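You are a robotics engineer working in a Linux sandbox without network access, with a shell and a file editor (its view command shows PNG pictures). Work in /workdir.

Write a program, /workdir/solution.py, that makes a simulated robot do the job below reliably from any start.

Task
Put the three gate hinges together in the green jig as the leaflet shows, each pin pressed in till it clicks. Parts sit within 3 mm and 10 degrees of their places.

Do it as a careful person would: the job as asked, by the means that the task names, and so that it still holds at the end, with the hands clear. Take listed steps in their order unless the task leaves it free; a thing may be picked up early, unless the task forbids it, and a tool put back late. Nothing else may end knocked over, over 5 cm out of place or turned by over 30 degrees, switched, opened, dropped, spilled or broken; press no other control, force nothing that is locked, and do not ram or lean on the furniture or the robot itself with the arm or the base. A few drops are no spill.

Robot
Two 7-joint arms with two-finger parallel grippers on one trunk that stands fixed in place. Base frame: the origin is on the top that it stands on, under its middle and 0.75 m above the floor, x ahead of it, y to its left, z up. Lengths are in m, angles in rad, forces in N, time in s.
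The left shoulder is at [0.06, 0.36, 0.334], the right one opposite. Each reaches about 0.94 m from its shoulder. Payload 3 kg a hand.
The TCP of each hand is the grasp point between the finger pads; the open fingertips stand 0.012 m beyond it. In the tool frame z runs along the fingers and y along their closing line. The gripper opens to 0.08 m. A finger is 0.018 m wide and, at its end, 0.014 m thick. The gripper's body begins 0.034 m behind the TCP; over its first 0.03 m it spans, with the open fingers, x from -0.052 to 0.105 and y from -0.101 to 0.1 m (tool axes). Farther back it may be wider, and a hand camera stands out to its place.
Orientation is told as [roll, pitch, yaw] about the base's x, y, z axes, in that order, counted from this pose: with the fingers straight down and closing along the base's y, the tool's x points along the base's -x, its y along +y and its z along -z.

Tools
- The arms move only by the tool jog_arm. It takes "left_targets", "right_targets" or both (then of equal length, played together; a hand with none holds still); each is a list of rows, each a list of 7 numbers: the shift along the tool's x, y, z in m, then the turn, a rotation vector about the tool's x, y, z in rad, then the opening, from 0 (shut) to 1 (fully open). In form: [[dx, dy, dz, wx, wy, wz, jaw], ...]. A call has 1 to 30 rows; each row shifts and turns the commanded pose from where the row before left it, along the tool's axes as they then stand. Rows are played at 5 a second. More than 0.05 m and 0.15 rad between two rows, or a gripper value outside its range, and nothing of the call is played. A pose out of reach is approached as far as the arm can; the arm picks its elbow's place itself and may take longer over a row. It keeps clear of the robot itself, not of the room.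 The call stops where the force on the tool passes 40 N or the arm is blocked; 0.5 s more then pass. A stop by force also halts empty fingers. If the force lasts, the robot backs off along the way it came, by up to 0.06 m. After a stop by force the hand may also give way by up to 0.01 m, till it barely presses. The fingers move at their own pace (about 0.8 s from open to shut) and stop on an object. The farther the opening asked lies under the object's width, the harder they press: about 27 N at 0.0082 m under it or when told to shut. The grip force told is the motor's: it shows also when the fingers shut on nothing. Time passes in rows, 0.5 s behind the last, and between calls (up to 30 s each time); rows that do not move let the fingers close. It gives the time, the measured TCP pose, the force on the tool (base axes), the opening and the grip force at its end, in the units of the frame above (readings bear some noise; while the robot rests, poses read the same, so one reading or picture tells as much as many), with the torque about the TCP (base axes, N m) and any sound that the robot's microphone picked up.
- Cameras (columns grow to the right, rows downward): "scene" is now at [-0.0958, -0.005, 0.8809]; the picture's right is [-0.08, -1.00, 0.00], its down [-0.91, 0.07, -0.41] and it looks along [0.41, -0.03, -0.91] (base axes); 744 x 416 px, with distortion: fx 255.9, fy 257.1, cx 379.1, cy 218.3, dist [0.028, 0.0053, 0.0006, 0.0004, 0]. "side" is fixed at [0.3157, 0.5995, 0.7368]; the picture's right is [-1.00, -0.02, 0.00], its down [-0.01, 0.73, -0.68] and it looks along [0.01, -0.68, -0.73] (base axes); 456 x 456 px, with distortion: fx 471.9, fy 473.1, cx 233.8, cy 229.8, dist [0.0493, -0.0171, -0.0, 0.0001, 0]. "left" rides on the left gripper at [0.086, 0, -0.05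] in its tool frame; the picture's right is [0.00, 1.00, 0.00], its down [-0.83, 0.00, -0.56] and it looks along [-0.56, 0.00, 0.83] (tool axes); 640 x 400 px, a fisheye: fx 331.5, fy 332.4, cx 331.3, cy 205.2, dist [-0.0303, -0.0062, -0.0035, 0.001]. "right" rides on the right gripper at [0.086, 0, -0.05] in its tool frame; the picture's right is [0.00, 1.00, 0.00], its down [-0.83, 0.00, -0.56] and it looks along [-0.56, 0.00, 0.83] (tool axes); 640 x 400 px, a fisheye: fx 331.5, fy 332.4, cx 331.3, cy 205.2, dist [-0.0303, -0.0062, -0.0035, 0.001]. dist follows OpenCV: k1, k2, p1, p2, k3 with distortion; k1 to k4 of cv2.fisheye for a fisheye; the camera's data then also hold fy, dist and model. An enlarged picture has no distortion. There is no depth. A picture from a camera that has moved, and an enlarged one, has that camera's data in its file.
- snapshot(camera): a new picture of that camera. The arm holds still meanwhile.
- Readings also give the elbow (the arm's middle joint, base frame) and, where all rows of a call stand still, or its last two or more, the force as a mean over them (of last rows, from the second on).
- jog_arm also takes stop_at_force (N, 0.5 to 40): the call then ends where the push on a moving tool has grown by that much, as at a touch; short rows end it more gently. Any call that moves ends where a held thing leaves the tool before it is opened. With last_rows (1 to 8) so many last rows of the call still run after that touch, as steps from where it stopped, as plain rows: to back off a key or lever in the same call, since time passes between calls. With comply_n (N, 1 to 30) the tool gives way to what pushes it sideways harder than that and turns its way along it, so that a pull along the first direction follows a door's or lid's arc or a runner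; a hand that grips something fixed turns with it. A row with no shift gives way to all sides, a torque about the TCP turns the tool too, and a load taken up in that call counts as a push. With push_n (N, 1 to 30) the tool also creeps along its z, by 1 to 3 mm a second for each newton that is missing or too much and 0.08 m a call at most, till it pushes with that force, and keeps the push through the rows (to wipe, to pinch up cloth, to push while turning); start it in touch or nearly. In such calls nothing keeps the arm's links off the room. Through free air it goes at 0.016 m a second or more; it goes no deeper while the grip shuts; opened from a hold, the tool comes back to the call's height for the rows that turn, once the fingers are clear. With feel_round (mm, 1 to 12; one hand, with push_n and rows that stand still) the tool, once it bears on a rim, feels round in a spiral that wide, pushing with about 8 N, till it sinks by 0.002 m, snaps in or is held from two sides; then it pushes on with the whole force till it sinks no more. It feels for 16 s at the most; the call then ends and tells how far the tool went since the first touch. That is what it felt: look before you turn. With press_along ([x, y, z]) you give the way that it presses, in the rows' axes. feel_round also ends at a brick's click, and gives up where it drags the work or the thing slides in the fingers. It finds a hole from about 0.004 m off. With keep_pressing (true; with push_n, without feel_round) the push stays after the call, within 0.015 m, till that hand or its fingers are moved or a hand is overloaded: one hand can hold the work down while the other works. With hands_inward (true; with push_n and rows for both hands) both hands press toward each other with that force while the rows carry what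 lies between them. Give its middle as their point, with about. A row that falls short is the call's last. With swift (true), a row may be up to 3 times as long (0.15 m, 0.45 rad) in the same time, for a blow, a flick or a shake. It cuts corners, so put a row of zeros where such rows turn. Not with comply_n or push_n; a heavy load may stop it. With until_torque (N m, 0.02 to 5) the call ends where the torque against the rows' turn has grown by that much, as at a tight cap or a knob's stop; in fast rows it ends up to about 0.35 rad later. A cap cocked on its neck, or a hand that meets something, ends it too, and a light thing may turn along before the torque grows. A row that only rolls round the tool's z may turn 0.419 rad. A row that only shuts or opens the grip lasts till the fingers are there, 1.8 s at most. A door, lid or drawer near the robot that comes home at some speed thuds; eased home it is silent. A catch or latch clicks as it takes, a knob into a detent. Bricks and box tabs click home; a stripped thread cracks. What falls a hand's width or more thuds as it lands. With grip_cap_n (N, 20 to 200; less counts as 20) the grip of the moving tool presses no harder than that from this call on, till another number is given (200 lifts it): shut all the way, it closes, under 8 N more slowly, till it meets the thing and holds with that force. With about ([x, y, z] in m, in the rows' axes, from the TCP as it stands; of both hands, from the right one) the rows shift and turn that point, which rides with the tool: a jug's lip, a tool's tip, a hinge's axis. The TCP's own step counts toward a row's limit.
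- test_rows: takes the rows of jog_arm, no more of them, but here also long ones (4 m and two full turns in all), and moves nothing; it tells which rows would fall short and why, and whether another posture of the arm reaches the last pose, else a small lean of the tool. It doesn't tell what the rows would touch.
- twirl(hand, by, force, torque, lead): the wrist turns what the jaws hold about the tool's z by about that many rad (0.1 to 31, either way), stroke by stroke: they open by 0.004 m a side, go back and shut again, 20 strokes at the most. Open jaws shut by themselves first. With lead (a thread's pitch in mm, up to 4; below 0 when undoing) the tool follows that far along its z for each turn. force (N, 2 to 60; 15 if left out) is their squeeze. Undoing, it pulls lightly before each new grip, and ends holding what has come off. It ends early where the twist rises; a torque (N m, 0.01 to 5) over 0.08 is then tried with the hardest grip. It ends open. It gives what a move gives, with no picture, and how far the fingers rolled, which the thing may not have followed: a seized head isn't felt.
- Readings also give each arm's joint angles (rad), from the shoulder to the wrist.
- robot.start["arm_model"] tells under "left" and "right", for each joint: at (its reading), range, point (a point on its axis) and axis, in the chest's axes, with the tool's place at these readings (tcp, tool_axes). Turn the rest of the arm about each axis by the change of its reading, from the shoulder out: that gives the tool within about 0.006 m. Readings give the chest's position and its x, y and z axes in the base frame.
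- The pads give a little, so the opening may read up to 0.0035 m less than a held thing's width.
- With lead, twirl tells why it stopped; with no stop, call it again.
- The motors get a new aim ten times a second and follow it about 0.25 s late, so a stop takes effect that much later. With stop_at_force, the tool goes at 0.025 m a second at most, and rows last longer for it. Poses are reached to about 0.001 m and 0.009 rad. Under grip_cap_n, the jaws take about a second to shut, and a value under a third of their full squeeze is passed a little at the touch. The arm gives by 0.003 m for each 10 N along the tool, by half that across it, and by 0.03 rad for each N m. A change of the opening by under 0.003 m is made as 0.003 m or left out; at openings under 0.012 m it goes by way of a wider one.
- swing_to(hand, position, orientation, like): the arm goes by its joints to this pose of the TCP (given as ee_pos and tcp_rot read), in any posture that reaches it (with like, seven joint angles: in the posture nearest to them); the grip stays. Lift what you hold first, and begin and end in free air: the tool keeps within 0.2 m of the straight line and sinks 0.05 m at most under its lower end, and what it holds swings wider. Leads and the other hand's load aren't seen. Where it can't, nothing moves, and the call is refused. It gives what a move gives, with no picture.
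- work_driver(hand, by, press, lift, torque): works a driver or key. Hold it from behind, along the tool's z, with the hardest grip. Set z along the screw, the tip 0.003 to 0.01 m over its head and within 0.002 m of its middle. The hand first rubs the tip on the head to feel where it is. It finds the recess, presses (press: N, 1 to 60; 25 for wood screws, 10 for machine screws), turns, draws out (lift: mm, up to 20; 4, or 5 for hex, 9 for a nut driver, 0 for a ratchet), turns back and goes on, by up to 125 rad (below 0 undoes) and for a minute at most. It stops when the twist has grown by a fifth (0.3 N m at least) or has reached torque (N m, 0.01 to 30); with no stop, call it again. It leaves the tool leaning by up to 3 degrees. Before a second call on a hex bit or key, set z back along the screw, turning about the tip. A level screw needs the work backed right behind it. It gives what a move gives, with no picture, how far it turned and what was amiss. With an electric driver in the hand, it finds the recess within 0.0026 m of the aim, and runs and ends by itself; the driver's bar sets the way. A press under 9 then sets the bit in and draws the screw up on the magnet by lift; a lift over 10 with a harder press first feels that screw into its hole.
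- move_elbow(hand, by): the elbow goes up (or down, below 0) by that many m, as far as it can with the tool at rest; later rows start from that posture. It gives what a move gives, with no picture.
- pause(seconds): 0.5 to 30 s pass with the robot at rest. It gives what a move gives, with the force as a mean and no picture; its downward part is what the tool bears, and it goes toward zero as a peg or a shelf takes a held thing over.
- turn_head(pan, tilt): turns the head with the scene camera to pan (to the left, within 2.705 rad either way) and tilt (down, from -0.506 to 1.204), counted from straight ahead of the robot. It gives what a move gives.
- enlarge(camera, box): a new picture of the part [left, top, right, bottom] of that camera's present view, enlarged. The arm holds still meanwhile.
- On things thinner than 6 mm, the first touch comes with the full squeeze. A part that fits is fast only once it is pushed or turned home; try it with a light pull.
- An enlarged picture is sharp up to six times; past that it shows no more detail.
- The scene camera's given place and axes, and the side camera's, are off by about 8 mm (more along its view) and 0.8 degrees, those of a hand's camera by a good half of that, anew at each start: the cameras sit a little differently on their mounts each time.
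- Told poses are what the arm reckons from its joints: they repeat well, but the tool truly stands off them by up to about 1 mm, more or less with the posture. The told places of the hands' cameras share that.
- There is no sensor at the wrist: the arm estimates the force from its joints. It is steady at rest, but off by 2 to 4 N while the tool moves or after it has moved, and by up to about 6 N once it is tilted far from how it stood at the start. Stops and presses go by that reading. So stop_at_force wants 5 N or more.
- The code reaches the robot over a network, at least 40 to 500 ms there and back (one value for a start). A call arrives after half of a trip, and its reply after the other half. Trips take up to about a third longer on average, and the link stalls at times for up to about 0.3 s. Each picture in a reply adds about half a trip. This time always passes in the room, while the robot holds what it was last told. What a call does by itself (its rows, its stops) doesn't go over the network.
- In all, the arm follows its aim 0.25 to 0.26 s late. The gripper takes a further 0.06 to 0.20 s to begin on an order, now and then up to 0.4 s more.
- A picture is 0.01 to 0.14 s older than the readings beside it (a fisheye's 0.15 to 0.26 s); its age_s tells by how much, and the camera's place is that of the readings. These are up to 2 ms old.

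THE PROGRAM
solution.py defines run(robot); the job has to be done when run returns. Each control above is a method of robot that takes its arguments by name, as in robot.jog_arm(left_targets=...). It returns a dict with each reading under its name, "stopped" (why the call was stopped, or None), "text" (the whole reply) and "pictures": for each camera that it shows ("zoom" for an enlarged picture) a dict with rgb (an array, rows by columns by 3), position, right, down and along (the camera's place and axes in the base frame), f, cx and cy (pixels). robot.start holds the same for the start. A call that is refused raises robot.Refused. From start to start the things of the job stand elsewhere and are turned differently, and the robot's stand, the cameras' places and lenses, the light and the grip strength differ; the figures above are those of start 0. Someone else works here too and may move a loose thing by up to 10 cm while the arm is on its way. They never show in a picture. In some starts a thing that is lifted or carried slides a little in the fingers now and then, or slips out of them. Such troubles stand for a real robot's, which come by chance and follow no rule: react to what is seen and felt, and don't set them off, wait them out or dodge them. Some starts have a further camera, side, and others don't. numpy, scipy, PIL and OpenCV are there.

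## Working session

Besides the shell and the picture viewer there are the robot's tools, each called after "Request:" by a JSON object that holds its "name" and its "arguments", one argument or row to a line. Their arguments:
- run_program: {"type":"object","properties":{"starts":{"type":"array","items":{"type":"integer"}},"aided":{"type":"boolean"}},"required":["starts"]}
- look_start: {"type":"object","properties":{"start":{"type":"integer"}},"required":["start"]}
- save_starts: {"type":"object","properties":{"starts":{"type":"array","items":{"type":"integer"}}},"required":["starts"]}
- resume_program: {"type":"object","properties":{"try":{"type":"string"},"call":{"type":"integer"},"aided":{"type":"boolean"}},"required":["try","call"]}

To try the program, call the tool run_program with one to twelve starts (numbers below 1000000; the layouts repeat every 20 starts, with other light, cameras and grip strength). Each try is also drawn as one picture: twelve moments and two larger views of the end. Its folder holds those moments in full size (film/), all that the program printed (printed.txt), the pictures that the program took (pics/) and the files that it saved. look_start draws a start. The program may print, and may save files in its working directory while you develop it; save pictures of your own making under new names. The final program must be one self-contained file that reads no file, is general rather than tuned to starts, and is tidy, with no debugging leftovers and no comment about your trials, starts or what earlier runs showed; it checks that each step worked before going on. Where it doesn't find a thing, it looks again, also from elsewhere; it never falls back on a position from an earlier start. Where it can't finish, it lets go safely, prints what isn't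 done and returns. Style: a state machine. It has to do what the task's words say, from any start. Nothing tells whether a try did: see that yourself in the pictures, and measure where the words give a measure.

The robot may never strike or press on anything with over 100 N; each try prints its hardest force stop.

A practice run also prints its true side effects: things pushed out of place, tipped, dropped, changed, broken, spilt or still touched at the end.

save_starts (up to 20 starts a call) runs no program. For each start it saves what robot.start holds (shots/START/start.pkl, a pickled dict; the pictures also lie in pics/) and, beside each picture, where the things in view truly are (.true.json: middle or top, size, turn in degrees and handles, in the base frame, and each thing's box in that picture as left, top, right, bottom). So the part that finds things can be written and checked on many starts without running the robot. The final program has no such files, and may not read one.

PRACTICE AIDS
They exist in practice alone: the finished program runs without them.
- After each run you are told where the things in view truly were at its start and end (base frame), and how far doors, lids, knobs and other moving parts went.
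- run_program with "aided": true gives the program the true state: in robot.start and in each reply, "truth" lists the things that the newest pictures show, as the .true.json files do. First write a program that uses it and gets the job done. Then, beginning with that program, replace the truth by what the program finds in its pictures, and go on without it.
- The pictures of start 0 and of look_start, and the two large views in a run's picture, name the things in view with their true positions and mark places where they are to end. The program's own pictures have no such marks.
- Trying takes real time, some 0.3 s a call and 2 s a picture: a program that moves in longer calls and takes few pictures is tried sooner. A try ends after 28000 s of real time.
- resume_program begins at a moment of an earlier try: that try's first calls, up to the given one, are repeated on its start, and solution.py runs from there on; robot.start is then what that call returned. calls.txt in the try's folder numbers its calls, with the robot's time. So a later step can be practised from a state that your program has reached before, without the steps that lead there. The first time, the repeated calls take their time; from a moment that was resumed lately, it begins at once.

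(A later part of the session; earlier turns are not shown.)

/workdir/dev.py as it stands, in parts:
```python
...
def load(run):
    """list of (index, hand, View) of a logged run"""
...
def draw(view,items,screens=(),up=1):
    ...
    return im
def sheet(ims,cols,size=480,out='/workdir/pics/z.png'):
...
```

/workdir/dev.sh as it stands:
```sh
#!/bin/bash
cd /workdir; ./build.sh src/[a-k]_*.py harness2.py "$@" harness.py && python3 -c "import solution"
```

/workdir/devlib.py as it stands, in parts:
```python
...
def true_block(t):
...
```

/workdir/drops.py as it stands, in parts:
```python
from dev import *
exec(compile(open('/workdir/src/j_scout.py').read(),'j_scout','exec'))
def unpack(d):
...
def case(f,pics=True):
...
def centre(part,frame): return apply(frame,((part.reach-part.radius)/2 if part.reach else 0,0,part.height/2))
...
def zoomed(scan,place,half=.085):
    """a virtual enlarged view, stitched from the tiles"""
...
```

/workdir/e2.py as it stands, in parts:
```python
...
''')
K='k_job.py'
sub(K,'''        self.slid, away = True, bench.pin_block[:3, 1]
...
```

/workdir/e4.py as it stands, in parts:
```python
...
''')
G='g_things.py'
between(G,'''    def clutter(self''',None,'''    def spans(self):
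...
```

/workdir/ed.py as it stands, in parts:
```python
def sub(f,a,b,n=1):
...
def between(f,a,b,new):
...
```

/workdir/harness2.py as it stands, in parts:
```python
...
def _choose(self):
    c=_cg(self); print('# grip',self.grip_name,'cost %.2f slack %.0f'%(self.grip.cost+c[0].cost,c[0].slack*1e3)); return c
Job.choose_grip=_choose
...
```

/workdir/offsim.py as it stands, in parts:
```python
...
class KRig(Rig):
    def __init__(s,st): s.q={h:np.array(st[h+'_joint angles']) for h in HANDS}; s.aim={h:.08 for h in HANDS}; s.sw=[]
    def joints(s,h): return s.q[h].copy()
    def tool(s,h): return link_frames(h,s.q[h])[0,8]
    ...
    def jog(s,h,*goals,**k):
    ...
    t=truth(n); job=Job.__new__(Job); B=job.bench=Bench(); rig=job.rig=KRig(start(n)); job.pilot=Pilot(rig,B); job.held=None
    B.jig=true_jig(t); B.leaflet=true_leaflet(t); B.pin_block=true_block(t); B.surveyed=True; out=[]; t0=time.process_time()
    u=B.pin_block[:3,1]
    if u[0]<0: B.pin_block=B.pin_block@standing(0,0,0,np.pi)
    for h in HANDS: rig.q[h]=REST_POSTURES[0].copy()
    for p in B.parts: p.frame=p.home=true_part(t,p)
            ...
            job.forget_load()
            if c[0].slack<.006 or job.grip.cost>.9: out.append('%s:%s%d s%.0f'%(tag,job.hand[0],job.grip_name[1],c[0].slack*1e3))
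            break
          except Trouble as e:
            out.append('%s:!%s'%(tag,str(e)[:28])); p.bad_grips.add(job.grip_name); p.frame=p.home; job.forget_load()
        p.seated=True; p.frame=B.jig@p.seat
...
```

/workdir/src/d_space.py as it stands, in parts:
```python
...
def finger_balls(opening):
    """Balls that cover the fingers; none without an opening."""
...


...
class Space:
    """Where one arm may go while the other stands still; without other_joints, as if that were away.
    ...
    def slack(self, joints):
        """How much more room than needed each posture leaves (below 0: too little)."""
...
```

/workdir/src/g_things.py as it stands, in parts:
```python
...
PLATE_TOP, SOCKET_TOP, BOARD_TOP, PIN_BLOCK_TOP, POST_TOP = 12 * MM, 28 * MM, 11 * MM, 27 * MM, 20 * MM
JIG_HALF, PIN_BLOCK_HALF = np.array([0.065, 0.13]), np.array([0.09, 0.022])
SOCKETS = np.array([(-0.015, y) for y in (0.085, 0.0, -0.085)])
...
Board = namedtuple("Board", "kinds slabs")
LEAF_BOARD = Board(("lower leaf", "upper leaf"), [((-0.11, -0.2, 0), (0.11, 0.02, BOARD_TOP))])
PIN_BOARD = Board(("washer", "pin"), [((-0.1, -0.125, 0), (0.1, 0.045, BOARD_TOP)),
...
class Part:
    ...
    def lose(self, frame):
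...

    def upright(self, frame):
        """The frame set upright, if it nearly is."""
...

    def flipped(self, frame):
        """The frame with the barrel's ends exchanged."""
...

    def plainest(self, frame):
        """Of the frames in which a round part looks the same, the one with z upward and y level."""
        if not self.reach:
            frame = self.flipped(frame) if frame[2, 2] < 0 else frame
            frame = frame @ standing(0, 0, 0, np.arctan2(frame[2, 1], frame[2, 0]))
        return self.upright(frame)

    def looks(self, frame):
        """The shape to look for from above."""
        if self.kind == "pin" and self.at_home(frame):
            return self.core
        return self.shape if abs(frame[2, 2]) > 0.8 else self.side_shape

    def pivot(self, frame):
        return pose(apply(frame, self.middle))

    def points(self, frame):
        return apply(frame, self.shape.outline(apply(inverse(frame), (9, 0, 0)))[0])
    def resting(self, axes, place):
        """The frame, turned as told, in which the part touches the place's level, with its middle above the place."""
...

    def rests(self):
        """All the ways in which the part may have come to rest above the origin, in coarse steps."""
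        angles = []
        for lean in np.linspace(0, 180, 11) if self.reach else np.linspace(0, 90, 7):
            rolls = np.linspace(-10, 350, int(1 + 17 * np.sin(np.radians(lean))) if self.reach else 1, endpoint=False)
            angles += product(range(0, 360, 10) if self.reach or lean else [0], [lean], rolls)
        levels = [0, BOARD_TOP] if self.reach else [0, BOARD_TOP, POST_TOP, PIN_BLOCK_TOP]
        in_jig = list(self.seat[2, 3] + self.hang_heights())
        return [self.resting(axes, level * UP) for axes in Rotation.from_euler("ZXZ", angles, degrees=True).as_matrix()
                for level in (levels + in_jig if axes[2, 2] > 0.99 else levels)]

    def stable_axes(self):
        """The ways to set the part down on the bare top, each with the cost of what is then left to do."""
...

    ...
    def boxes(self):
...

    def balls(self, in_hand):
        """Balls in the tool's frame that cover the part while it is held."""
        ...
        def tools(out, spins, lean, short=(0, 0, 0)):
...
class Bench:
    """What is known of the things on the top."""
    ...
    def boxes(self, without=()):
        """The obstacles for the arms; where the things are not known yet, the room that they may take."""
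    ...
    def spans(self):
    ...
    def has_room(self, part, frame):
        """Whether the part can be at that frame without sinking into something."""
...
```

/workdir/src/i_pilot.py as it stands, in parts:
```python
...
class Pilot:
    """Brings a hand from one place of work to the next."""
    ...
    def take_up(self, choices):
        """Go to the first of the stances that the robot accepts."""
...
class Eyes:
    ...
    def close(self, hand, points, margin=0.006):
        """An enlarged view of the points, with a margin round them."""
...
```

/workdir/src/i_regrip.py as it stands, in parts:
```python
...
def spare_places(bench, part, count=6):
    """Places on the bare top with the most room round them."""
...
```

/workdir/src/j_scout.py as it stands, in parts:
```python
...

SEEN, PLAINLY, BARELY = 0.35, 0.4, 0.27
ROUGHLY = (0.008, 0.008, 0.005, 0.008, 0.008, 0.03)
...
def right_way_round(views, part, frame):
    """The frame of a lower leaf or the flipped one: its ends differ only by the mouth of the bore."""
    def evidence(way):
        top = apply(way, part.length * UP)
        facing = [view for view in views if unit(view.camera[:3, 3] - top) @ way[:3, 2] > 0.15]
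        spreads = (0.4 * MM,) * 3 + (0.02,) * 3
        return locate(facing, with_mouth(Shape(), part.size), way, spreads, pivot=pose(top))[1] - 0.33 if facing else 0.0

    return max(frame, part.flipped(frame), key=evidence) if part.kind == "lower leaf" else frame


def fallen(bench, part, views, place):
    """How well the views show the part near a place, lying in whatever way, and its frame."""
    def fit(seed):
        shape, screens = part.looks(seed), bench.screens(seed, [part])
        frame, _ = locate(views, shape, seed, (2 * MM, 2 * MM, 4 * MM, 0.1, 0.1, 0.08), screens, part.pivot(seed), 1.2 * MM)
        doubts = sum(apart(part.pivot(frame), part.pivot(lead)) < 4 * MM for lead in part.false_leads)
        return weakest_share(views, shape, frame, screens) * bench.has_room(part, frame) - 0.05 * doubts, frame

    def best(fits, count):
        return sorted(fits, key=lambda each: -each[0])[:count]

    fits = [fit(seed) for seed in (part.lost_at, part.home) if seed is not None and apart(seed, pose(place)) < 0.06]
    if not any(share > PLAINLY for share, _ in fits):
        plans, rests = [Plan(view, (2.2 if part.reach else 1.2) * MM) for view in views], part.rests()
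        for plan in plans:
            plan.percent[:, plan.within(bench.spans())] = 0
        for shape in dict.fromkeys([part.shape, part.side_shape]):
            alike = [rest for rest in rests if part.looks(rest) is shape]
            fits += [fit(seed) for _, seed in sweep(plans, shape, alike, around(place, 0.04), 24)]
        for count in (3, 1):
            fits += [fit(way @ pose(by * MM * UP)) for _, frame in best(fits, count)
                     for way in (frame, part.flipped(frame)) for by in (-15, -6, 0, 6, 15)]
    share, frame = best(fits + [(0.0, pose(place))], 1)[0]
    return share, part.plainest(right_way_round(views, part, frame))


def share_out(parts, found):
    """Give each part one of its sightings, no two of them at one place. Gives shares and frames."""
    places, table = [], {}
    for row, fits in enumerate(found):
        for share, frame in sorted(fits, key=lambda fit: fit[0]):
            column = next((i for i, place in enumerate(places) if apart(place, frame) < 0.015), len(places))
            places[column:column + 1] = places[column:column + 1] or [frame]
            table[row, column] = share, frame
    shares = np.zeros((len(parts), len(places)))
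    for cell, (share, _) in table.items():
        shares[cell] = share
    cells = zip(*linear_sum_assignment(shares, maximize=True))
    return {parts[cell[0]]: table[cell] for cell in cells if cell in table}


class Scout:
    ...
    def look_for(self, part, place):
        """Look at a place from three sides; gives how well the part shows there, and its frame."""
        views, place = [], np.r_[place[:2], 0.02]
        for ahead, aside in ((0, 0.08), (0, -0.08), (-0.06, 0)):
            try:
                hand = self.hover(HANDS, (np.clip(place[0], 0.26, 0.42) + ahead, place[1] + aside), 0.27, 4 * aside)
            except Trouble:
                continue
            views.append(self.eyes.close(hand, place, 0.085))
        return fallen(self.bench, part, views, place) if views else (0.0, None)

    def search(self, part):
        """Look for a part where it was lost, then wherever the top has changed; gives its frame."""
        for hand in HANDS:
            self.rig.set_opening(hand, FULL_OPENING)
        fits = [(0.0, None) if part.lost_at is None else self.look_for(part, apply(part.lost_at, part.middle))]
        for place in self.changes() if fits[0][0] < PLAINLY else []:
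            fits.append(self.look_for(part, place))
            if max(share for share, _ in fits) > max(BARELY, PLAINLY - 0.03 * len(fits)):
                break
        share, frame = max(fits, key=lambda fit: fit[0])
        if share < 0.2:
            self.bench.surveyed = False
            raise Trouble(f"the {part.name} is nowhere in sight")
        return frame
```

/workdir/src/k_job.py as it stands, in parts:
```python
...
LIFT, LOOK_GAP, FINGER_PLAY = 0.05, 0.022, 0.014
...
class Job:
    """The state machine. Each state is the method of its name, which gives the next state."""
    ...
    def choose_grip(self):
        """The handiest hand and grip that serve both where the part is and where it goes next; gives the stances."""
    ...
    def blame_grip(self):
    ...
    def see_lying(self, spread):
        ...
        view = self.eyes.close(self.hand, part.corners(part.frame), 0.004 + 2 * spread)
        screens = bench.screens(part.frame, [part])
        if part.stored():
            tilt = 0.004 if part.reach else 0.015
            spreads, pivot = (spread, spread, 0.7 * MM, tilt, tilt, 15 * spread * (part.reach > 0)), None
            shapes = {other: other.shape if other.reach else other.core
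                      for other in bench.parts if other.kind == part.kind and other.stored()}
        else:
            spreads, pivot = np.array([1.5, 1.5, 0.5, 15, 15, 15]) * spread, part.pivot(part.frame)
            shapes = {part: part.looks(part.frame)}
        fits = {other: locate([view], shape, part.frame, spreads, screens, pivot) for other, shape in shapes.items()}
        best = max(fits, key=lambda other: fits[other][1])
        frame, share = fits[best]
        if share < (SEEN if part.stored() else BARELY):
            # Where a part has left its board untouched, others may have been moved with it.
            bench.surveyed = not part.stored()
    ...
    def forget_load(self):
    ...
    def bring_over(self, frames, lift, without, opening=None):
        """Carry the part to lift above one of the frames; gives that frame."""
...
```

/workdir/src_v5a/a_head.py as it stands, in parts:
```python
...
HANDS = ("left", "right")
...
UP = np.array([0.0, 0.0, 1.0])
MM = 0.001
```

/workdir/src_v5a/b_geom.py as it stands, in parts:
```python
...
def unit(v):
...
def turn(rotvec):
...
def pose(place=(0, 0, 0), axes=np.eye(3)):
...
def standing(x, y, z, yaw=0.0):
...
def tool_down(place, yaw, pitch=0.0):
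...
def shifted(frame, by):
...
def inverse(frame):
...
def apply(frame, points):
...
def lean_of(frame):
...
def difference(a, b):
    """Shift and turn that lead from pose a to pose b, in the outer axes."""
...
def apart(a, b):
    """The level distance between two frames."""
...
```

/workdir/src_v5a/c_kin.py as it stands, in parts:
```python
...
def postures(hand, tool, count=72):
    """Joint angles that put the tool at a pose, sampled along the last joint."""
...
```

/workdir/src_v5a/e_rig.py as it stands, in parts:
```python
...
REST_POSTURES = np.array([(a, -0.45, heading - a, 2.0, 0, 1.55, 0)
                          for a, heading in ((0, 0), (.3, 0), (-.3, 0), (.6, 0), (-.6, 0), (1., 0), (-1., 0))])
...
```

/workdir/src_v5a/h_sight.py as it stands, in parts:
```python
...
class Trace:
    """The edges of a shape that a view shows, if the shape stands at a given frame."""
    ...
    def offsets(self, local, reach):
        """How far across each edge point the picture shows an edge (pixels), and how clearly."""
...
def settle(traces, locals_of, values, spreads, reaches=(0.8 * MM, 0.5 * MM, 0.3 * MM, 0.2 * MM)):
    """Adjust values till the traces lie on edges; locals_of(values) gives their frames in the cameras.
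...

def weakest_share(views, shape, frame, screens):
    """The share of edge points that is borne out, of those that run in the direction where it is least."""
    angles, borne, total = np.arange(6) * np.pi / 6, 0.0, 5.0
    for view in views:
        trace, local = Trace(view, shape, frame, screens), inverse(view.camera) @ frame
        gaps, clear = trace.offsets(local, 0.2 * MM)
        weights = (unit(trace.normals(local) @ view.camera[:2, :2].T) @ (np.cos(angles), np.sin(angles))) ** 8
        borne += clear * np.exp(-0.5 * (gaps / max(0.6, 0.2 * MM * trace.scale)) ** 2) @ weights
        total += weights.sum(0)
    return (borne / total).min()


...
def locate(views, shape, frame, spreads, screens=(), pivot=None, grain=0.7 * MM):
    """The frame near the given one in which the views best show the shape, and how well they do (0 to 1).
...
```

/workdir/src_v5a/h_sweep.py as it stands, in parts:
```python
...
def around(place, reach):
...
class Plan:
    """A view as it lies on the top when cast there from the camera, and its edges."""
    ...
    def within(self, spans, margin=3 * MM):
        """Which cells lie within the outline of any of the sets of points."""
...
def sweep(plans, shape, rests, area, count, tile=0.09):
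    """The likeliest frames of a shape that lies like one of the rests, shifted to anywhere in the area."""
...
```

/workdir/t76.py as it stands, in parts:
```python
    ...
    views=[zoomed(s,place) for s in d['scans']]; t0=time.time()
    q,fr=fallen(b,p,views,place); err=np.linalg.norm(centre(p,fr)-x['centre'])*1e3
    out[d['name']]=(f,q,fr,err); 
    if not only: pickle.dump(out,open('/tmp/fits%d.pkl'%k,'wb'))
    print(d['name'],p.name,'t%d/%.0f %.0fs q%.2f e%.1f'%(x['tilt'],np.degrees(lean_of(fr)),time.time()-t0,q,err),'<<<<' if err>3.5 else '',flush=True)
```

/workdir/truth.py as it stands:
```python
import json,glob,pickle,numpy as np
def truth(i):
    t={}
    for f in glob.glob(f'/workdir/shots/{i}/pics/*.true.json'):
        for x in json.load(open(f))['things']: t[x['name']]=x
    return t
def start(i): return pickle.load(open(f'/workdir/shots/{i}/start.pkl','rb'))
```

View /workdir/pics/z.png

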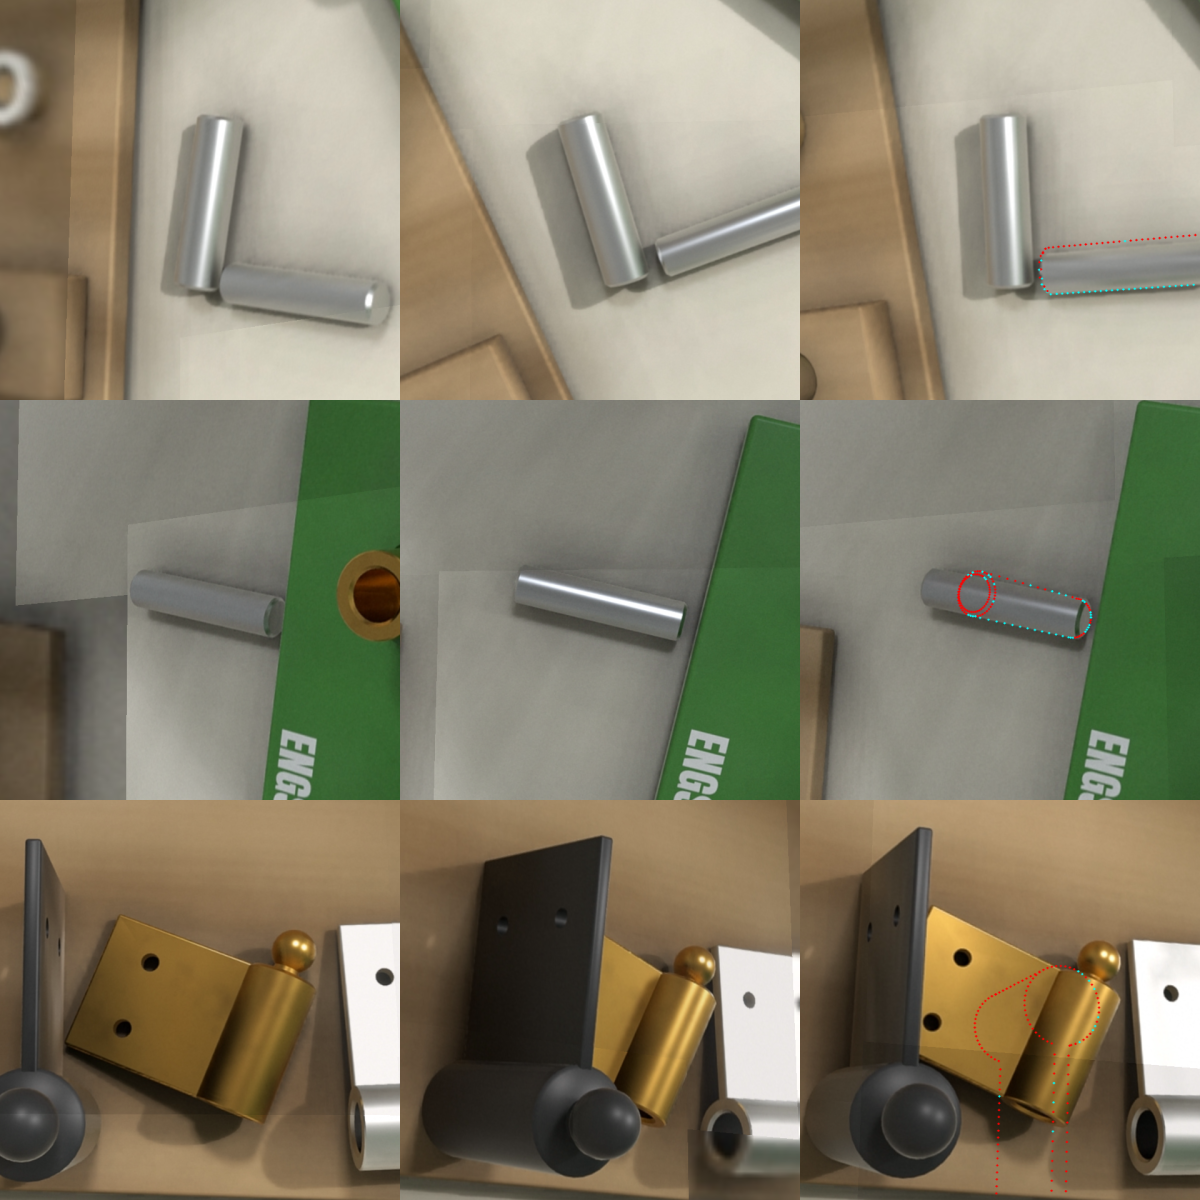

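```bash
cd /workdir && cat > /tmp/e3.py <<'EOF'
from ed import *
S='j_scout.py'; G='g_things.py'; K='k_job.py'
between(S,'def fallen(','def share_out','''def fallen(bench, part, views, place):
    """How well the views show the part near a place, lying in whatever way, and its frame."""
    def fit(seed, spreads=(2 * MM, 2 * MM, 4 * MM, 0.1, 0.1, 0.08), doubt=0.06):
        shape, screens = part.looks(seed), bench.screens(seed, [part])
        frame, _ = locate(views, shape, seed, spreads, screens, part.pivot(seed), 1.2 * MM)
        doubt += 0.05 * sum(apart(part.pivot(frame), part.pivot(lead)) < 4 * MM for lead in part.false_leads)
        return weakest_share(views, shape, frame, screens) * bench.has_room(part, frame) - doubt, frame

    def level_fit(seed):
        return fit(part.levelled(seed), (2 * MM, 2 * MM, 0.7 * MM, 0.005, 0.005, 0.08), 0.0)

    def best(fits, count):
        return sorted(fits, key=lambda each: -each[0])[:count]

    fits = [level_fit(seed) for seed in (part.lost_at, part.home) if seed is not None and apart(seed, pose(place)) < 0.06]
    if not any(share > PLAINLY for share, _ in fits):
        plans, rests = [Plan(view, (2.2 if part.reach else 1.2) * MM) for view in views], part.rests()
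        for plan in plans:
            plan.percent[:, plan.within(bench.spans())] = 0
        for shape in dict.fromkeys([part.shape, part.side_shape]):
            alike = [rest for rest in rests if part.looks(rest) is shape]
            fits += [fit(seed) for _, seed in sweep(plans, shape, alike, around(place, 0.04), 24)]
        fits += [level_fit(frame) for _, frame in best(fits, 16)]
        for count, refit in ((3, fit), (2, level_fit)):
            fits += [refit(way @ pose(by * MM * UP)) for _, frame in best(fits, count)
                     for way in (frame, part.flipped(frame)) for by in (-15, -6, 0, 6, 15)]
    share, frame = best(fits + [(0.0, pose(place))], 1)[0]
    return share, part.upright(part.plainest(right_way_round(views, part, frame)))


''')
sub(S,"SEEN, PLAINLY, BARELY = 0.35, 0.4, 0.27","SEEN, PLAINLY, BARELY = 0.35, 0.36, 0.25")
sub(S,"if share < 0.2:\n            self.bench.surveyed","if share < 0.17:\n            self.bench.surveyed")
sub(S,'''            views.append(self.eyes.close(hand, place, 0.085))
        return fallen(self.bench, part, views, place) if views else (0.0, None)
''','''            views.append(self.eyes.close(hand, place, 0.085))
        if not views:
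            return 0.0, None
        # A falling part may have knocked its neighbours over.
        for other in bench.parts:
            if other.frame is not None and not other.seated and apart(other.pivot(other.frame), pose(place)) < 0.08:
                spreads, screens = (MM, MM, MM, 0.005, 0.005, 0.03), bench.screens(other.frame, [other])
                if locate(views, other.looks(other.frame), other.frame, spreads, screens)[1] < 0.2:
                    other.lose(other.frame)
        return fallen(bench, part, views, place)
''')
sub(S,"views, place = [], np.r_[place[:2], 0.02]","bench, views, place = self.bench, [], np.r_[place[:2], 0.02]")
between(G,'    def plainest','    def looks','''    def plainest(self, frame):
        """Of the frames in which a round part looks the same, the one with z upward and y level."""
        if self.reach:
            return frame
        frame = self.flipped(frame) if frame[2, 2] < 0 else frame
        return frame @ standing(0, 0, 0, np.arctan2(frame[2, 1], frame[2, 0]))

    def levelled(self, frame):
        """The nearest frame in which the part rests on a level surface."""
        axes, (x, y, z) = self.plainest(frame)[:3, :3], apply(frame, self.middle)
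        up = max([axes @ stable[2] for _, stable in self.stable_axes()] + [-axes[:, 2]], key=lambda way: way[2])
        flat = self.resting(turn(unit(np.cross(up, UP)) * np.arccos(min(up[2], 1))) @ axes, (x, y, 0))
        height = z - apply(flat, self.middle)[2]
        level = min(LEVELS, key=lambda each: abs(each - height))
        return shifted(flat, (level if abs(level - height) < 6 * MM else height) * UP)

''')
sub(G,"levels = [0, BOARD_TOP] if self.reach else [0, BOARD_TOP, POST_TOP, PIN_BLOCK_TOP]","levels = LEVELS[:2] if self.reach else LEVELS")
sub(G,"JIG_HALF, PIN_BLOCK_HALF =","LEVELS = [0, BOARD_TOP, POST_TOP, PIN_BLOCK_TOP]\nJIG_HALF, PIN_BLOCK_HALF =")
sub(K,'''            spreads, pivot = np.array([1.5, 1.5, 0.5, 15, 15, 15]) * spread, part.pivot(part.frame)
''','''            tilt = 0.004 if np.abs(difference(part.plainest(part.frame), part.levelled(part.frame))).max() < 0.03 else 0.03
            spreads, pivot = (1.5 * spread, 1.5 * spread, 0.7 * MM, tilt, tilt, 15 * spread), part.pivot(part.frame)
''')
EOF
PYTHONPATH=. python3 /tmp/e3.py
export OMP_NUM_THREADS=1; (python3 t76.py 0 > o1.txt 2>&1 &) ; (python3 t76.py 1 > o2.txt 2>&1 &); sleep 575; cat o1.txt o2.txt | wc -l
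```

```text
38
```

```bash
cd /workdir && sleep 100; cat o1.txt o2.txt | sed 's/ upper leaf/U/; s/ lower leaf/L/; s/medium/m/; s/small/s/; s/large/l/' | paste - - ; pgrep -f t76
```

```text
1:01 mL t0/0 42s q0.60 e0.9 	1:05 l pin t112/68 16s q0.32 e1.5 
1:09 sU t90/90 51s q0.35 e1.2 	1:11 lU t90/90 47s q0.22 e1.2 
10:06 s washer t180/8 12s q0.40 e1.1 	10:09 sU t90/90 46s q0.16 e37.6 <<<<
12:01 mL t90/90 42s q0.54 e0.4 	12:04 m pin t90/89 16s q0.24 e43.1 <<<<
12:07 m washer t180/0 13s q0.46 e1.7 	12:09 sU t81/82 47s q0.42 e1.0 
12:11 lU t79/78 49s q0.42 e1.1 	2:03 s pin t90/90 16s q0.21 e4.8 <<<<
2:06 s washer t52/52 14s q0.55 e1.5 	2:09 sU t0/0 49s q0.54 e0.6 
2:11 lU t90/90 45s q0.40 e1.0 	4:03 s pin t0/0 17s q0.27 e1.4 
4:06 s washer t0/0 13s q0.28 e1.4 	5:00 sL t90/90 39s q0.38 e1.9 
5:04 m pin t73/73 15s q0.33 e0.6 	5:07 m washer t0/0 11s q0.38 e1.2 
5:09 sU t0/0 36s q0.43 e0.6 	1:04 m pin t90/90 15s q0.31 e2.3 
1:07 m washer t0/0 14s q0.31 e1.7 	1:10 mU t90/90 49s q0.30 e1.8 
10:03 s pin t104/90 17s q0.21 e5.8 <<<<	10:07 m washer t0/0 14s q0.29 e3.3 
10:11 lU t0/0 45s q0.41 e0.8 	12:03 s pin t0/0 16s q0.32 e1.2 
12:06 s washer t0/0 13s q0.44 e1.4 	12:08 l washer t0/0 14s q0.37 e1.5 
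12:10 mU t0/0 47s q0.46 e1.6 	2:02 lL t0/0 43s q0.40 e2.5 
2:05 l pin t90/90 16s q0.36 e0.8 	2:08 l washer t180/0 12s q0.49 e0.9 
2:10 mU t0/0 46s q0.58 e0.7 	4:02 lL t0/0 43s q0.49 e1.0 
4:05 l pin t0/0 18s q0.37 e0.2 	5:03 s pin t90/90 16s q0.34 e1.8 
5:06 s washer t0/0 13s q0.33 e1.1 	5:08 l washer t0/0 11s q0.46 e0.5 
5:10 mU t105/105 46s q0.27 e0.7 	7:00 sL t0/0 40s q0.40 e1.3 
3059
```

```bash
cd /workdir && cat > t77.py <<'EOF'
from drops import *
import sys
F={**pickle.load(open('/tmp/fits0.pkl','rb')),**pickle.load(open('/tmp/fits1.pkl','rb'))}; ims=[]
for n in sys.argv[1:]:
    f,q,fr,e=F[n]; d=case(f); p=d['part']; x=d['true']; place=np.r_[x['centre']]
    views=[zoomed(s,place,.02 if p.kind=='washer' else .04) for s in d['scans']]; print(n,x['centre'],centre(p,fr))
    ims+=[views[0].image]+[draw(v,[(p.looks(fr),fr)]) for v in (views+views)[:3]]
sheet(ims,4,300)
EOF
python3 t77.py 10:06 4:06 10:07 10:03; cp /tmp/fits?.pkl .
```

```text
10:06 [0.292, -0.384, 0.014] [ 0.292 -0.385  0.014]
4:06 [0.23, -0.213, 0.003] [ 0.229 -0.214  0.002]
10:07 [0.239, -0.225, 0.003] [ 0.239 -0.226  0.006]
10:03 [0.418, -0.407, 0.012] [ 0.42  -0.405  0.017]
```

View /workdir/pics/z.png

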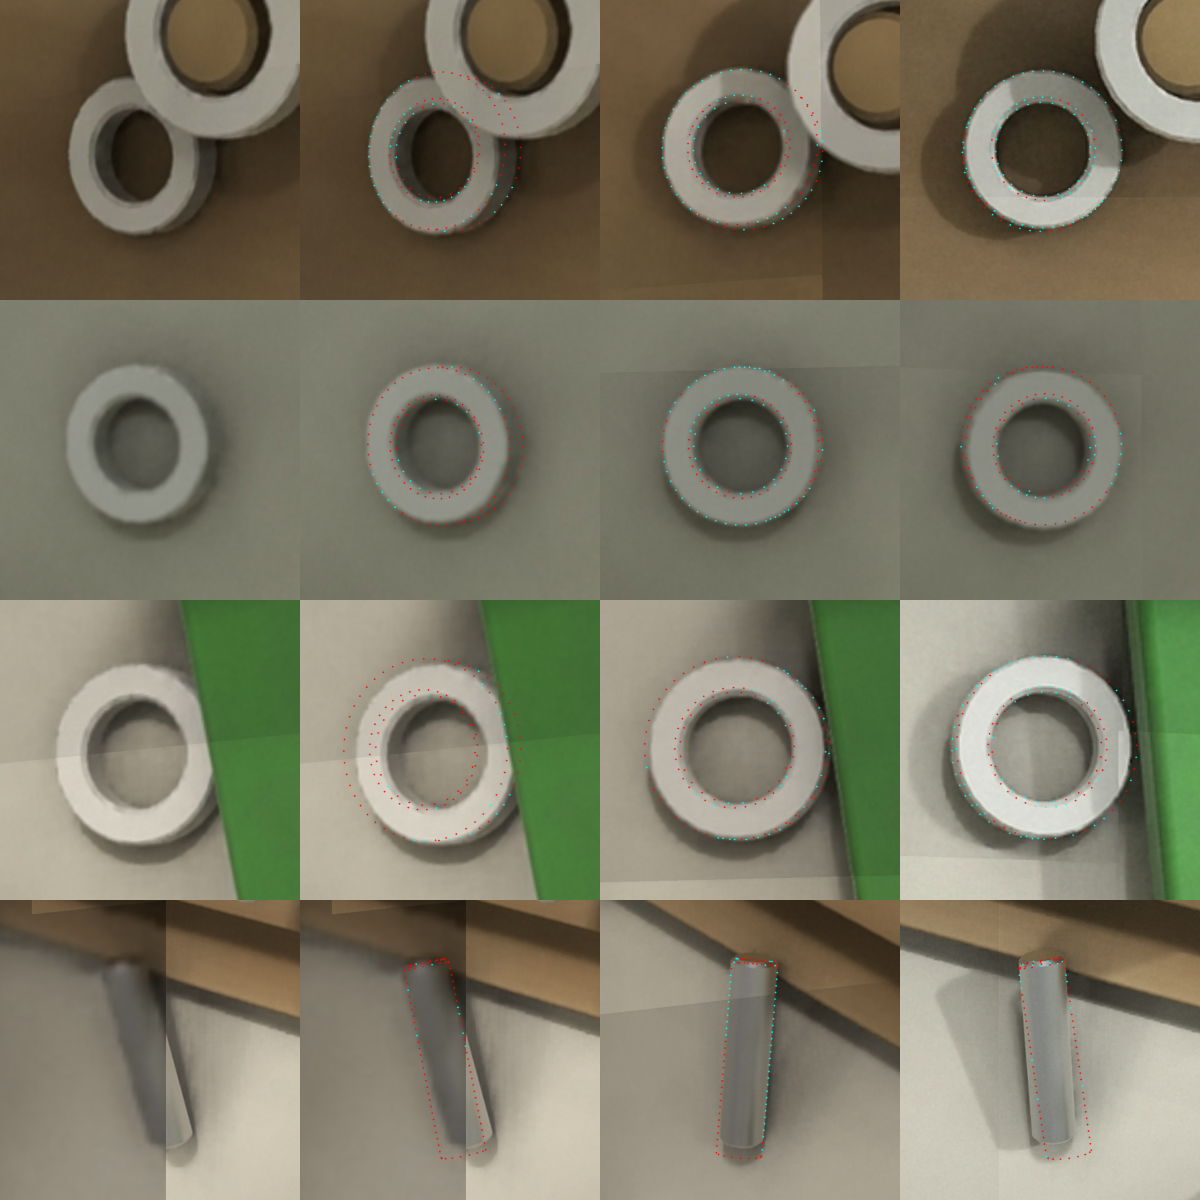

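```bash
cd /workdir && pkill -f t76; cat > /tmp/e4.py <<'EOF'
from ed import *
S='j_scout.py'; G='g_things.py'; K='k_job.py'; H='h_sight.py'
between(H,'def weakest_share','        gaps, clear = trace.offsets(local, 0.2 * MM)','''def weakest_share(views, shape, frame, screens):
    """The share of edge points that is borne out, of those that run in the direction where it is least.

    Each view may be off a little by itself."""
    angles, borne, total = np.arange(6) * np.pi / 6, 0.0, 5.0
    for view in views:
        trace, local = Trace(view, shape, frame, screens), inverse(view.camera) @ frame
        shift, _ = settle([trace], lambda values: [shifted(local, (*values, 0))], np.zeros(2), np.full(2, 0.25 * MM),
                          (0.5 * MM, 0.3 * MM, 0.2 * MM))
        local = shifted(local, (*shift, 0))
''')
sub(S,"(2 * MM, 2 * MM, 0.7 * MM, 0.005, 0.005, 0.08), 0.0)","(2 * MM, 2 * MM, 0.2 * MM, 0.005, 0.005, 0.08), 0.0)")
EOF
PYTHONPATH=. python3 /tmp/e4.py
python3 - <<'EOF'
s=open('t76.py').read()
s=s.replace("q,fr=fallen(b,p,views,place);","L=[]; q,fr=fallen(b,p,views,place); far=max([0]+[s for s,g in L if np.linalg.norm(centre(p,g)-x['centre'])>.025 and s>.2 and b.has_room(p,g)]);")
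s=s.replace("k=int(","_w=weakest_share\ndef weakest_share(v,s,f,sc):\n    r=_w(v,s,f,sc); L.append((r,f)); return r\nfallen.__globals__['weakest_share']=weakest_share\nk=int(")
s=s.replace("'<<<<' if","'f%.2f'%far,'<<<<' if")
open('t76.py','w').write(s)
EOF
export OMP_NUM_THREADS=1; (python3 t76.py 0 > o1.txt 2>&1 &) ; (python3 t76.py 1 > o2.txt 2>&1 &); sleep 575; cat o1.txt o2.txt | wc -l
```

```text
42
```

```bash
cd /workdir && while pgrep -f "python3 t76" >/dev/null && [ $((i+=1)) -lt 50 ]; do sleep 10; done; cat o1.txt o2.txt | sed 's/ upper leaf/U/; s/ lower leaf/L/; s/medium/m/; s/small/s/; s/large/l/; s/ [0-9]*s q/ q/' | paste - - 
```

```text
1:01 mL t0/0 q0.66 e0.9 f0.43 	1:05 l pin t112/67 q0.32 e1.6 f0.25 
1:09 sU t90/90 q0.36 e0.8 f0.00 	1:11 lU t90/90 q0.22 e1.2 f0.00 
10:06 s washer t180/0 q0.43 e1.1 f0.00 	10:09 sU t90/0 q0.16 e41.8 f0.00 <<<<
12:01 mL t90/90 q0.55 e0.5 f0.00 	12:04 m pin t90/89 q0.24 e43.1 f0.30 <<<<
12:07 m washer t180/0 q0.47 e1.7 f0.00 	12:09 sU t81/82 q0.43 e1.0 f0.00 
12:11 lU t79/78 q0.43 e1.1 f0.00 	2:03 s pin t90/90 q0.21 e4.8 f0.21 <<<<
2:06 s washer t52/52 q0.58 e1.5 f0.00 	2:09 sU t0/0 q0.56 e0.5 f0.33 
2:11 lU t90/89 q0.40 e1.3 f0.00 	4:03 s pin t0/0 q0.28 e1.1 f0.00 
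4:06 s washer t0/0 q0.36 e1.6 f0.00 	5:00 sL t90/91 q0.36 e2.3 f0.00 
5:04 m pin t73/73 q0.34 e0.6 f0.24 	5:07 m washer t0/0 q0.39 e0.8 f0.00 
5:09 sU t0/0 q0.60 e0.3 f0.00 	1:04 m pin t90/90 q0.27 e1.4 f0.00 
1:07 m washer t0/0 q0.38 e1.4 f0.00 	1:10 mU t90/90 q0.42 e1.8 f0.24 
10:03 s pin t104/90 q0.21 e5.8 f0.00 <<<<	10:07 m washer t0/0 q0.29 e3.2 f0.00 
10:11 lU t0/0 q0.51 e0.8 f0.22 	12:03 s pin t0/0 q0.37 e1.4 f0.00 
12:06 s washer t0/0 q0.45 e1.4 f0.00 	12:08 l washer t0/0 q0.38 e1.4 f0.00 
12:10 mU t0/0 q0.55 e1.7 f0.20 	2:02 lL t0/0 q0.45 e2.6 f0.30 
2:05 l pin t90/90 q0.38 e0.7 f0.22 	2:08 l washer t180/0 q0.51 e1.0 f0.00 
2:10 mU t0/0 q0.61 e0.7 f0.36 	4:02 lL t0/0 q0.56 e1.1 f0.32 
4:05 l pin t0/0 q0.42 e0.3 f0.00 	5:03 s pin t90/90 q0.35 e1.8 f0.20 
5:06 s washer t0/0 q0.33 e0.9 f0.24 	5:08 l washer t0/5 q0.47 e0.5 f0.00 
5:10 mU t105/105 q0.28 e0.7 f0.00 	7:00 sL t0/0 q0.47 e1.3 f0.37 
```

```bash
cd /workdir && sleep 60; cp /tmp/fits?.pkl . ; python3 - <<'EOF'
s=open('offsim.py').read()
s=s.replace("B.pin_block=true_block(t); ","").replace("    u=B.pin_block[:3,1]\n    if u[0]<0: B.pin_block=B.pin_block@standing(0,0,0,np.pi)\n","")
s=s.replace("%s:%s%d s%.0f'%(tag,job.hand[0],job.grip_name[1],","%s:%s%.1f s%.0f'%(tag,job.hand[0],job.grip.cost,").replace("p.bad_grips.add(job.grip_name)","job.blame_grip()")
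open('offsim.py','w').write(s)
s=open('harness2.py').read()
s=s.replace("print('# grip',self.grip_name,'cost %.2f slack %.0f'%(self.grip.cost+c[0].cost,c[0].slack*1e3))","print('# grip',gname(self),'cost %.2f slack %.0f'%(self.grip.cost+c[0].cost,c[0].slack*1e3))")
s+='''def gname(job):
    g=job.grip; t=g.tools[0]; w=job.part.frame@t; D=np.degrees
    return '%s w%.0f at%s a%.0f pick%.0f roll%.0f'%(job.hand[0],g.width*1e3,np.round(t[:3,3]*1e3).astype(int),180-D(lean_of(t)),180-D(lean_of(w)),D(np.arcsin(w[2,1])))+(' ->lean%.0f slant%.0f cam%s'%(D(lean_of(g.rests[0])),180-D(lean_of(g.rests[0]@t)),'^' if (g.rests[0]@t)[2,0]>0 else 'v') if g.rests else '')
'''
open('harness2.py','w').write(s)
EOF
cat > t78.py <<'EOF'
import sys,glob
k=int(sys.argv[1]); only=sys.argv[2:]; sys.argv=sys.argv[:1]
exec(open('offsim.py').read())
h=open('harness2.py').read(); exec(h[h.index('def gname'):])
F={**pickle.load(open('fits0.pkl','rb')),**pickle.load(open('fits1.pkl','rb'))}
for n in only or sorted(F)[k::2]:
    f,q,fr,e=F[n]
    if e>3.5 and not only: continue
    d=pickle.load(open(f,'rb')); job=Job.__new__(Job); B=job.bench=Bench(); B.jig,B.leaflet,B.surveyed=d['jig'],d['leaflet'],True
    for p,(a,hh,s) in zip(B.parts,d['parts']): p.frame,p.home,p.seated=a,hh,s
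    rig=job.rig=KRig({h+'_joint angles':d['joints'][h] for h in HANDS}); job.pilot=Pilot(rig,B); job.held=None
    p=job.part=B.parts[d['index']]; p.frame=fr; out=['sp%d'%len(spare_places(B,p))]; t0=time.process_time()
    for _ in range(4):
        was=p.frame
        try:
            c=job.choose_grip(); h=job.hand; rig.aim[h]=job.grip.width+LOOSE_PLAY; out.append(gname(job)+' c%.1f+%.1f'%(job.grip.cost,c[0].cost) if job.grip.rests or _==0 else 'ok')
            st=job.pilot.take_up(c); rig.jog(h,st.tool); job.held=inverse(st.tool)@p.frame; p.frame=None
            rig.aim[h]=job.grip.width; rig.jog(h,shifted(st.tool,LIFT*UP)); job.pilot.load[h]=p.balls(job.held)
            if not job.grip.rests: break
            rig.jog(h,shifted(rig.tool(h),.03*UP))
            p.frame=p.upright(p.plainest(job.bring_over(job.grip.rests,LIFT,[]))); job.forget_load(); out.append(str(np.round(p.frame[:2,3],2)))
        except Trouble as e:
            out.append('!'+str(e)[:20]); p.frame=was; job.hand='left'; job.forget_load(); job.hand='right'; job.forget_load()
            if 'no grip' in str(e): break
    print(n,p.name.replace(' leaf',''),'t%.0f %.0fs'%(np.degrees(lean_of(fr)),time.process_time()-t0),' | '.join(out),flush=True)
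EOF
export OMP_NUM_THREADS=1; (python3 t78.py 0 > o1.txt 2>&1 &) ; (python3 t78.py 1 > o2.txt 2>&1 &); sleep 400; cat o1.txt o2.txt
```

```text
10:07 medium washer t0 2s sp6 | l w24 at[ 0  0 12] a0 pick0 roll0 c0.2+1.2
10:11 large upper t0 2s sp6 | l w27 at[ 0  0 51] a0 pick0 roll0 c0.0+0.2
12:03 small pin t0 1s sp6 | l w12 at[ 0  0 46] a0 pick0 roll0 c0.0+0.1
12:06 small washer t0 1s sp6 | l w21 at[ 0  0 12] a0 pick0 roll0 c0.2+0.1
12:08 large washer t0 1s sp6 | l w27 at[ 0  0 12] a0 pick0 roll0 c0.2+0.1
12:10 medium upper t0 3s sp6 | l w24 at[ 0  0 44] a0 pick0 roll0 c0.1+1.9
1:01 medium lower t0 2s sp6 | r w24 at[ 0  0 41] a0 pick0 roll0 c0.0+0.2
1:05 large pin t67 4s sp6 | l w16 at[ 2  0 29] a40 pick27 roll0 ->lean0 slant40 cam^ c2.9+0.1 | [ 0.52 -0.3 ] | ok
1:09 small upper t90 18s sp6 | l w21 at[-4  9 35] a85 pick17 roll16 ->lean90 slant17 cam^ c6.9+0.2 | [ 0.35 -0.02] | l w21 at[-4  9 33] a95 pick17 roll16 ->lean90 slant17 camv c6.9+0.1 | [ 0.35 -0.02] | l w21 at[-4  9 33] a95 pick17 roll16 ->lean90 slant17 camv c6.9+0.1 | [ 0.35 -0.02] | l w21 at[-4  9 33] a95 pick17 roll16 ->lean90 slant17 camv c6.9+0.1 | [ 0.35 -0.02]
1:11 large upper t90 1s sp6 | !no grip on the large
2:06 small washer t52 1s sp6 | l w21 at[ 7  0 11] a16 pick36 roll-0 c1.0+0.2
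2:09 small upper t0 3s sp6 | l w21 at[ 0  0 37] a0 pick0 roll0 c0.1+0.3
2:11 large upper t89 22s sp6 | l w27 at[-3 -6 48] a90 pick15 roll15 ->lean90 slant16 cam^ c6.5+0.2 | [0.56 0.35] | r w27 at[-4 -9 51] a70 pick25 roll16 ->lean0 slant70 cam^ c3.7+0.6 | [ 0.21 -0.44] | r w27 at[-3 -4 56] a35 pick35 roll0 ->lean0 slant35 cam^ c3.1+0.6 | [0.51 0.3 ] | ok
4:03 small pin t0 2s sp6 | l w12 at[ 0  0 46] a0 pick0 roll0 c0.0+0.3
4:06 small washer t0 1s sp6 | l w21 at[ 0  0 12] a0 pick0 roll0 c0.2+0.1
5:03 small pin t90 17s sp6 | l w12 at[ 6  0 44] a90 pick0 roll0 ->lean90 slant0 camv c6.1+0.2 | [ 0.41 -0.2 ] | r w12 at[ 8  0 47] a70 pick20 roll0 ->lean0 slant70 cam^ c3.5+0.4 | [ 0.5  -0.42] | ok
5:06 small washer t0 1s sp6 | l w21 at[ 0  0 12] a0 pick0 roll0 c0.2+0.1
5:08 large washer t5 1s sp6 | !no grip on the large
5:10 medium upper t105 2s sp6 | !no grip on the mediu
7:00 small lower t0 2s sp6 | l w21 at[ 0  0 34] a0 pick0 roll0 c0.0+0.2
10:06 small washer t0 2s sp6 | l w21 at[ 0  0 12] a0 pick0 roll0 c0.2+0.4
12:01 medium lower t90 13s sp6 | r w24 at[-3  7  8] a90 pick16 roll16 ->lean90 slant16 camv c6.6+0.3 | [0.53 0.27] | r w49 at[21  4 24] a90 pick1 roll-0 ->lean90 slant1 camv c6.5+0.2 | [0.53 0.27] | r w49 at[21  4 24] a90 pick1 roll-0 ->lean90 slant1 camv c6.5+0.1 | [0.53 0.27] | r w49 at[21  4 24] a90 pick1 roll-0 ->lean90 slant1 camv c6.5+0.1 | [0.53 0.27]
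12:07 medium washer t0 1s sp6 | l w24 at[ 0  0 12] a0 pick0 roll0 c0.2+0.1
12:09 small upper t82 11s sp6 | r w42 at[23  8 21] a90 pick21 roll-8 ->lean90 slant29 cam^ c7.6+0.4 | [ 0.35 -0.16] | l w42 at[20  5 21] a90 pick1 roll0 ->lean90 slant1 cam^ c6.6+0.3 | [ 0.35 -0.16] | l w42 at[20  5 21] a90 pick1 roll0 ->lean90 slant1 cam^ c6.6+0.1 | [ 0.35 -0.16] | l w42 at[20  5 21] a90 pick1 roll0 ->lean90 slant1 cam^ c6.6+0.1 | [ 0.35 -0.16]
12:11 large upper t78 19s sp6 | r w27 at[-4 -8 45] a110 pick34 roll12 ->lean90 slant25 cam^ c7.0+0.3 | [0.54 0.3 ] | r w27 at[-4 -9 51] a70 pick25 roll16 ->lean0 slant70 cam^ c3.7+0.3 | [ 0.21 -0.44] | r w27 at[-3 -4 56] a35 pick35 roll0 ->lean0 slant35 cam^ c3.1+0.6 | [0.53 0.26] | ok
1:04 medium pin t90 7s sp6 | r w14 at[8 0 4] a115 pick25 roll-0 ->lean180 slant65 cam^ c3.4+0.7 | [ 0.52 -0.42] | ok
1:07 medium washer t0 5s sp6 | l w24 at[ 0  6 15] a25 pick25 roll0 ->lean0 slant25 cam^ c3.5+0.2 | [0.52 0.38] | ok
1:10 medium upper t90 7s sp6 | r w24 at[-4  5 43] a70 pick24 roll-13 ->lean0 slant70 cam^ c3.5+0.4 | [ 0.22 -0.41] | ok
2:02 large lower t0 2s sp6 | l w27 at[ 0  0 48] a0 pick0 roll0 c0.1+0.2
2:05 large pin t90 24s sp6 | l w16 at[ 4  0 26] a90 pick0 roll-0 ->lean90 slant0 camv c6.0+0.2 | [ 0.2  -0.15] | r w16 at[6 0 6] a105 pick15 roll-0 ->lean180 slant75 cam^ c3.4+1.2 | [ 0.2  -0.42] | ok
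2:08 large washer t0 1s sp6 | l w27 at[ 0  0 12] a0 pick0 roll0 c0.2+0.3
2:10 medium upper t0 2s sp6 | l w24 at[ 0  0 44] a10 pick10 roll0 c0.5+0.2
4:02 large lower t0 2s sp6 | r w27 at[ 0  0 48] a0 pick0 roll0 c0.0+0.2
4:05 large pin t0 2s sp6 | l w16 at[ 0  0 46] a10 pick10 roll0 c0.4+0.2
5:00 small lower t91 7s sp6 | l w42 at[20  5 21] a90 pick3 roll-1 ->lean90 slant1 cam^ c6.6+0.3 | [0.43 0.05] | l w42 at[20  5 21] a90 pick1 roll0 ->lean90 slant1 cam^ c6.6+0.1 | [0.43 0.05] | l w42 at[20  5 21] a90 pick1 roll0 ->lean90 slant1 cam^ c6.6+0.1 | [0.43 0.05] | l w42 at[20  5 21] a90 pick1 roll0 ->lean90 slant1 cam^ c6.6+0.1 | [0.43 0.05]
5:04 medium pin t73 18s sp6 | l w14 at[ 6  0 48] a60 pick13 roll-0 ->lean0 slant60 cam^ c3.2+0.5 | [0.54 0.38] | ok
5:07 medium washer t0 1s sp6 | l w24 at[ 0  0 12] a0 pick0 roll0 c0.2+0.1
5:09 small upper t0 3s sp6 | l w4 at[26  0 37] a10 pick10 roll0 c1.3+0.3
5:11 large upper t90 5s sp6 | r w27 at[-4  9 52] a65 pick29 roll-16 ->lean0 slant65 cam^ c3.7+0.4 | [0.38 0.07] | ok
```

```bash
cd /workdir && cat > t79.py <<'EOF'
from dev import *
B=Bench(); B.leaflet=standing(2,0,0); B.surveyed=True
sp=Space('left',REST_POSTURES[0],B.boxes(),finger_balls(None))
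heads=np.arange(8)*np.pi/4; sym='^\\<,v.>/'
for a,z in ((70,.036),(60,.045),(-40,.045),(-25,.02)):
    print('pitch',a,'cam z',tool_down((0,0,0),0,np.radians(a))[2,0].round(2),'  (digits: k*45deg heading of the finger direction)')
    for x in (.56,.48,.4,.32,.24,.18):
        row=''
        for y in (.44,.36,.24,.12,0,-.12,-.24,-.36):
            s=''
            for k,h in enumerate(heads):
                T=tool_down((0,0,0),0,np.radians(a)); h0=np.arctan2(T[1,2],T[0,2])
                q=postures('left',tool_down((x,y,z),h-h0,np.radians(a)),90)
                q=q[np.abs(q[:,0])<2.2]
                if len(q) and sp.slack(q).max()>0: s+=str(k)
            row+='%9s'%(s or '-')
        print('%.2f'%x,row)
EOF
python3 t79.py
```

```text
pitch 70 cam z 0.94   (digits: k*45deg heading of the finger direction)
0.56         -        -        -        -        -        -        -        -
0.48         -        -        -        -        -        -        -        -
0.40         -        -        -        -        -        -        -        -
0.32         -        -        -        -        -        -        -        -
0.24         -        -        -        -        -        -        -        -
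0.18         -        -        -        -        -        -        -        -
pitch 60 cam z 0.87   (digits: k*45deg heading of the finger direction)
0.56        17       17      017      017       01       01       07        7
0.48      1267     1267    01267    01267     0126      016      067      067
0.40   0123567   123567  0123567   012356   012356    01256    01567      567
0.32    234567   234567   123456  0123456  0123456 01234567     4567      567
0.24      3456      345     2345  0123456  1234567  0234567      456        5
0.18        45        4      234    02345    23456     3456      456        -
pitch -40 cam z -0.64   (digits: k*45deg heading of the finger direction)
0.56       017      017      017      017      017      017       07        7
0.48     01267    01267    01267    01267    01267    01267     0167      067
0.40  01234567  1234567 01234567 01234567 01234567  0234567    04567     0567
0.32  01234567  1234567 01234567  0123456 01234567  1234567   234567      567
0.24      3456      345     2345  0123456 01234567   234567     3456       45
0.18        45        4      234  0123456      345   234567      456        4
pitch -25 cam z -0.42   (digits: k*45deg heading of the finger direction)
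0.56       017      017      017      017      017      017       07        -
0.48   0123567  0123567  0123567  0123567  0123567  0123567    01567       67
0.40  01234567 01234567 01234567 01234567 01234567 01234567 01234567     0567
0.32  01234567 01234567 01234567 01234567 01234567 01234567  0234567     0567
0.24      3456      345    02345 01234567  1234567 01234567    03456       45
0.18        45        -      234 01234567      345  1234567      456        -
```

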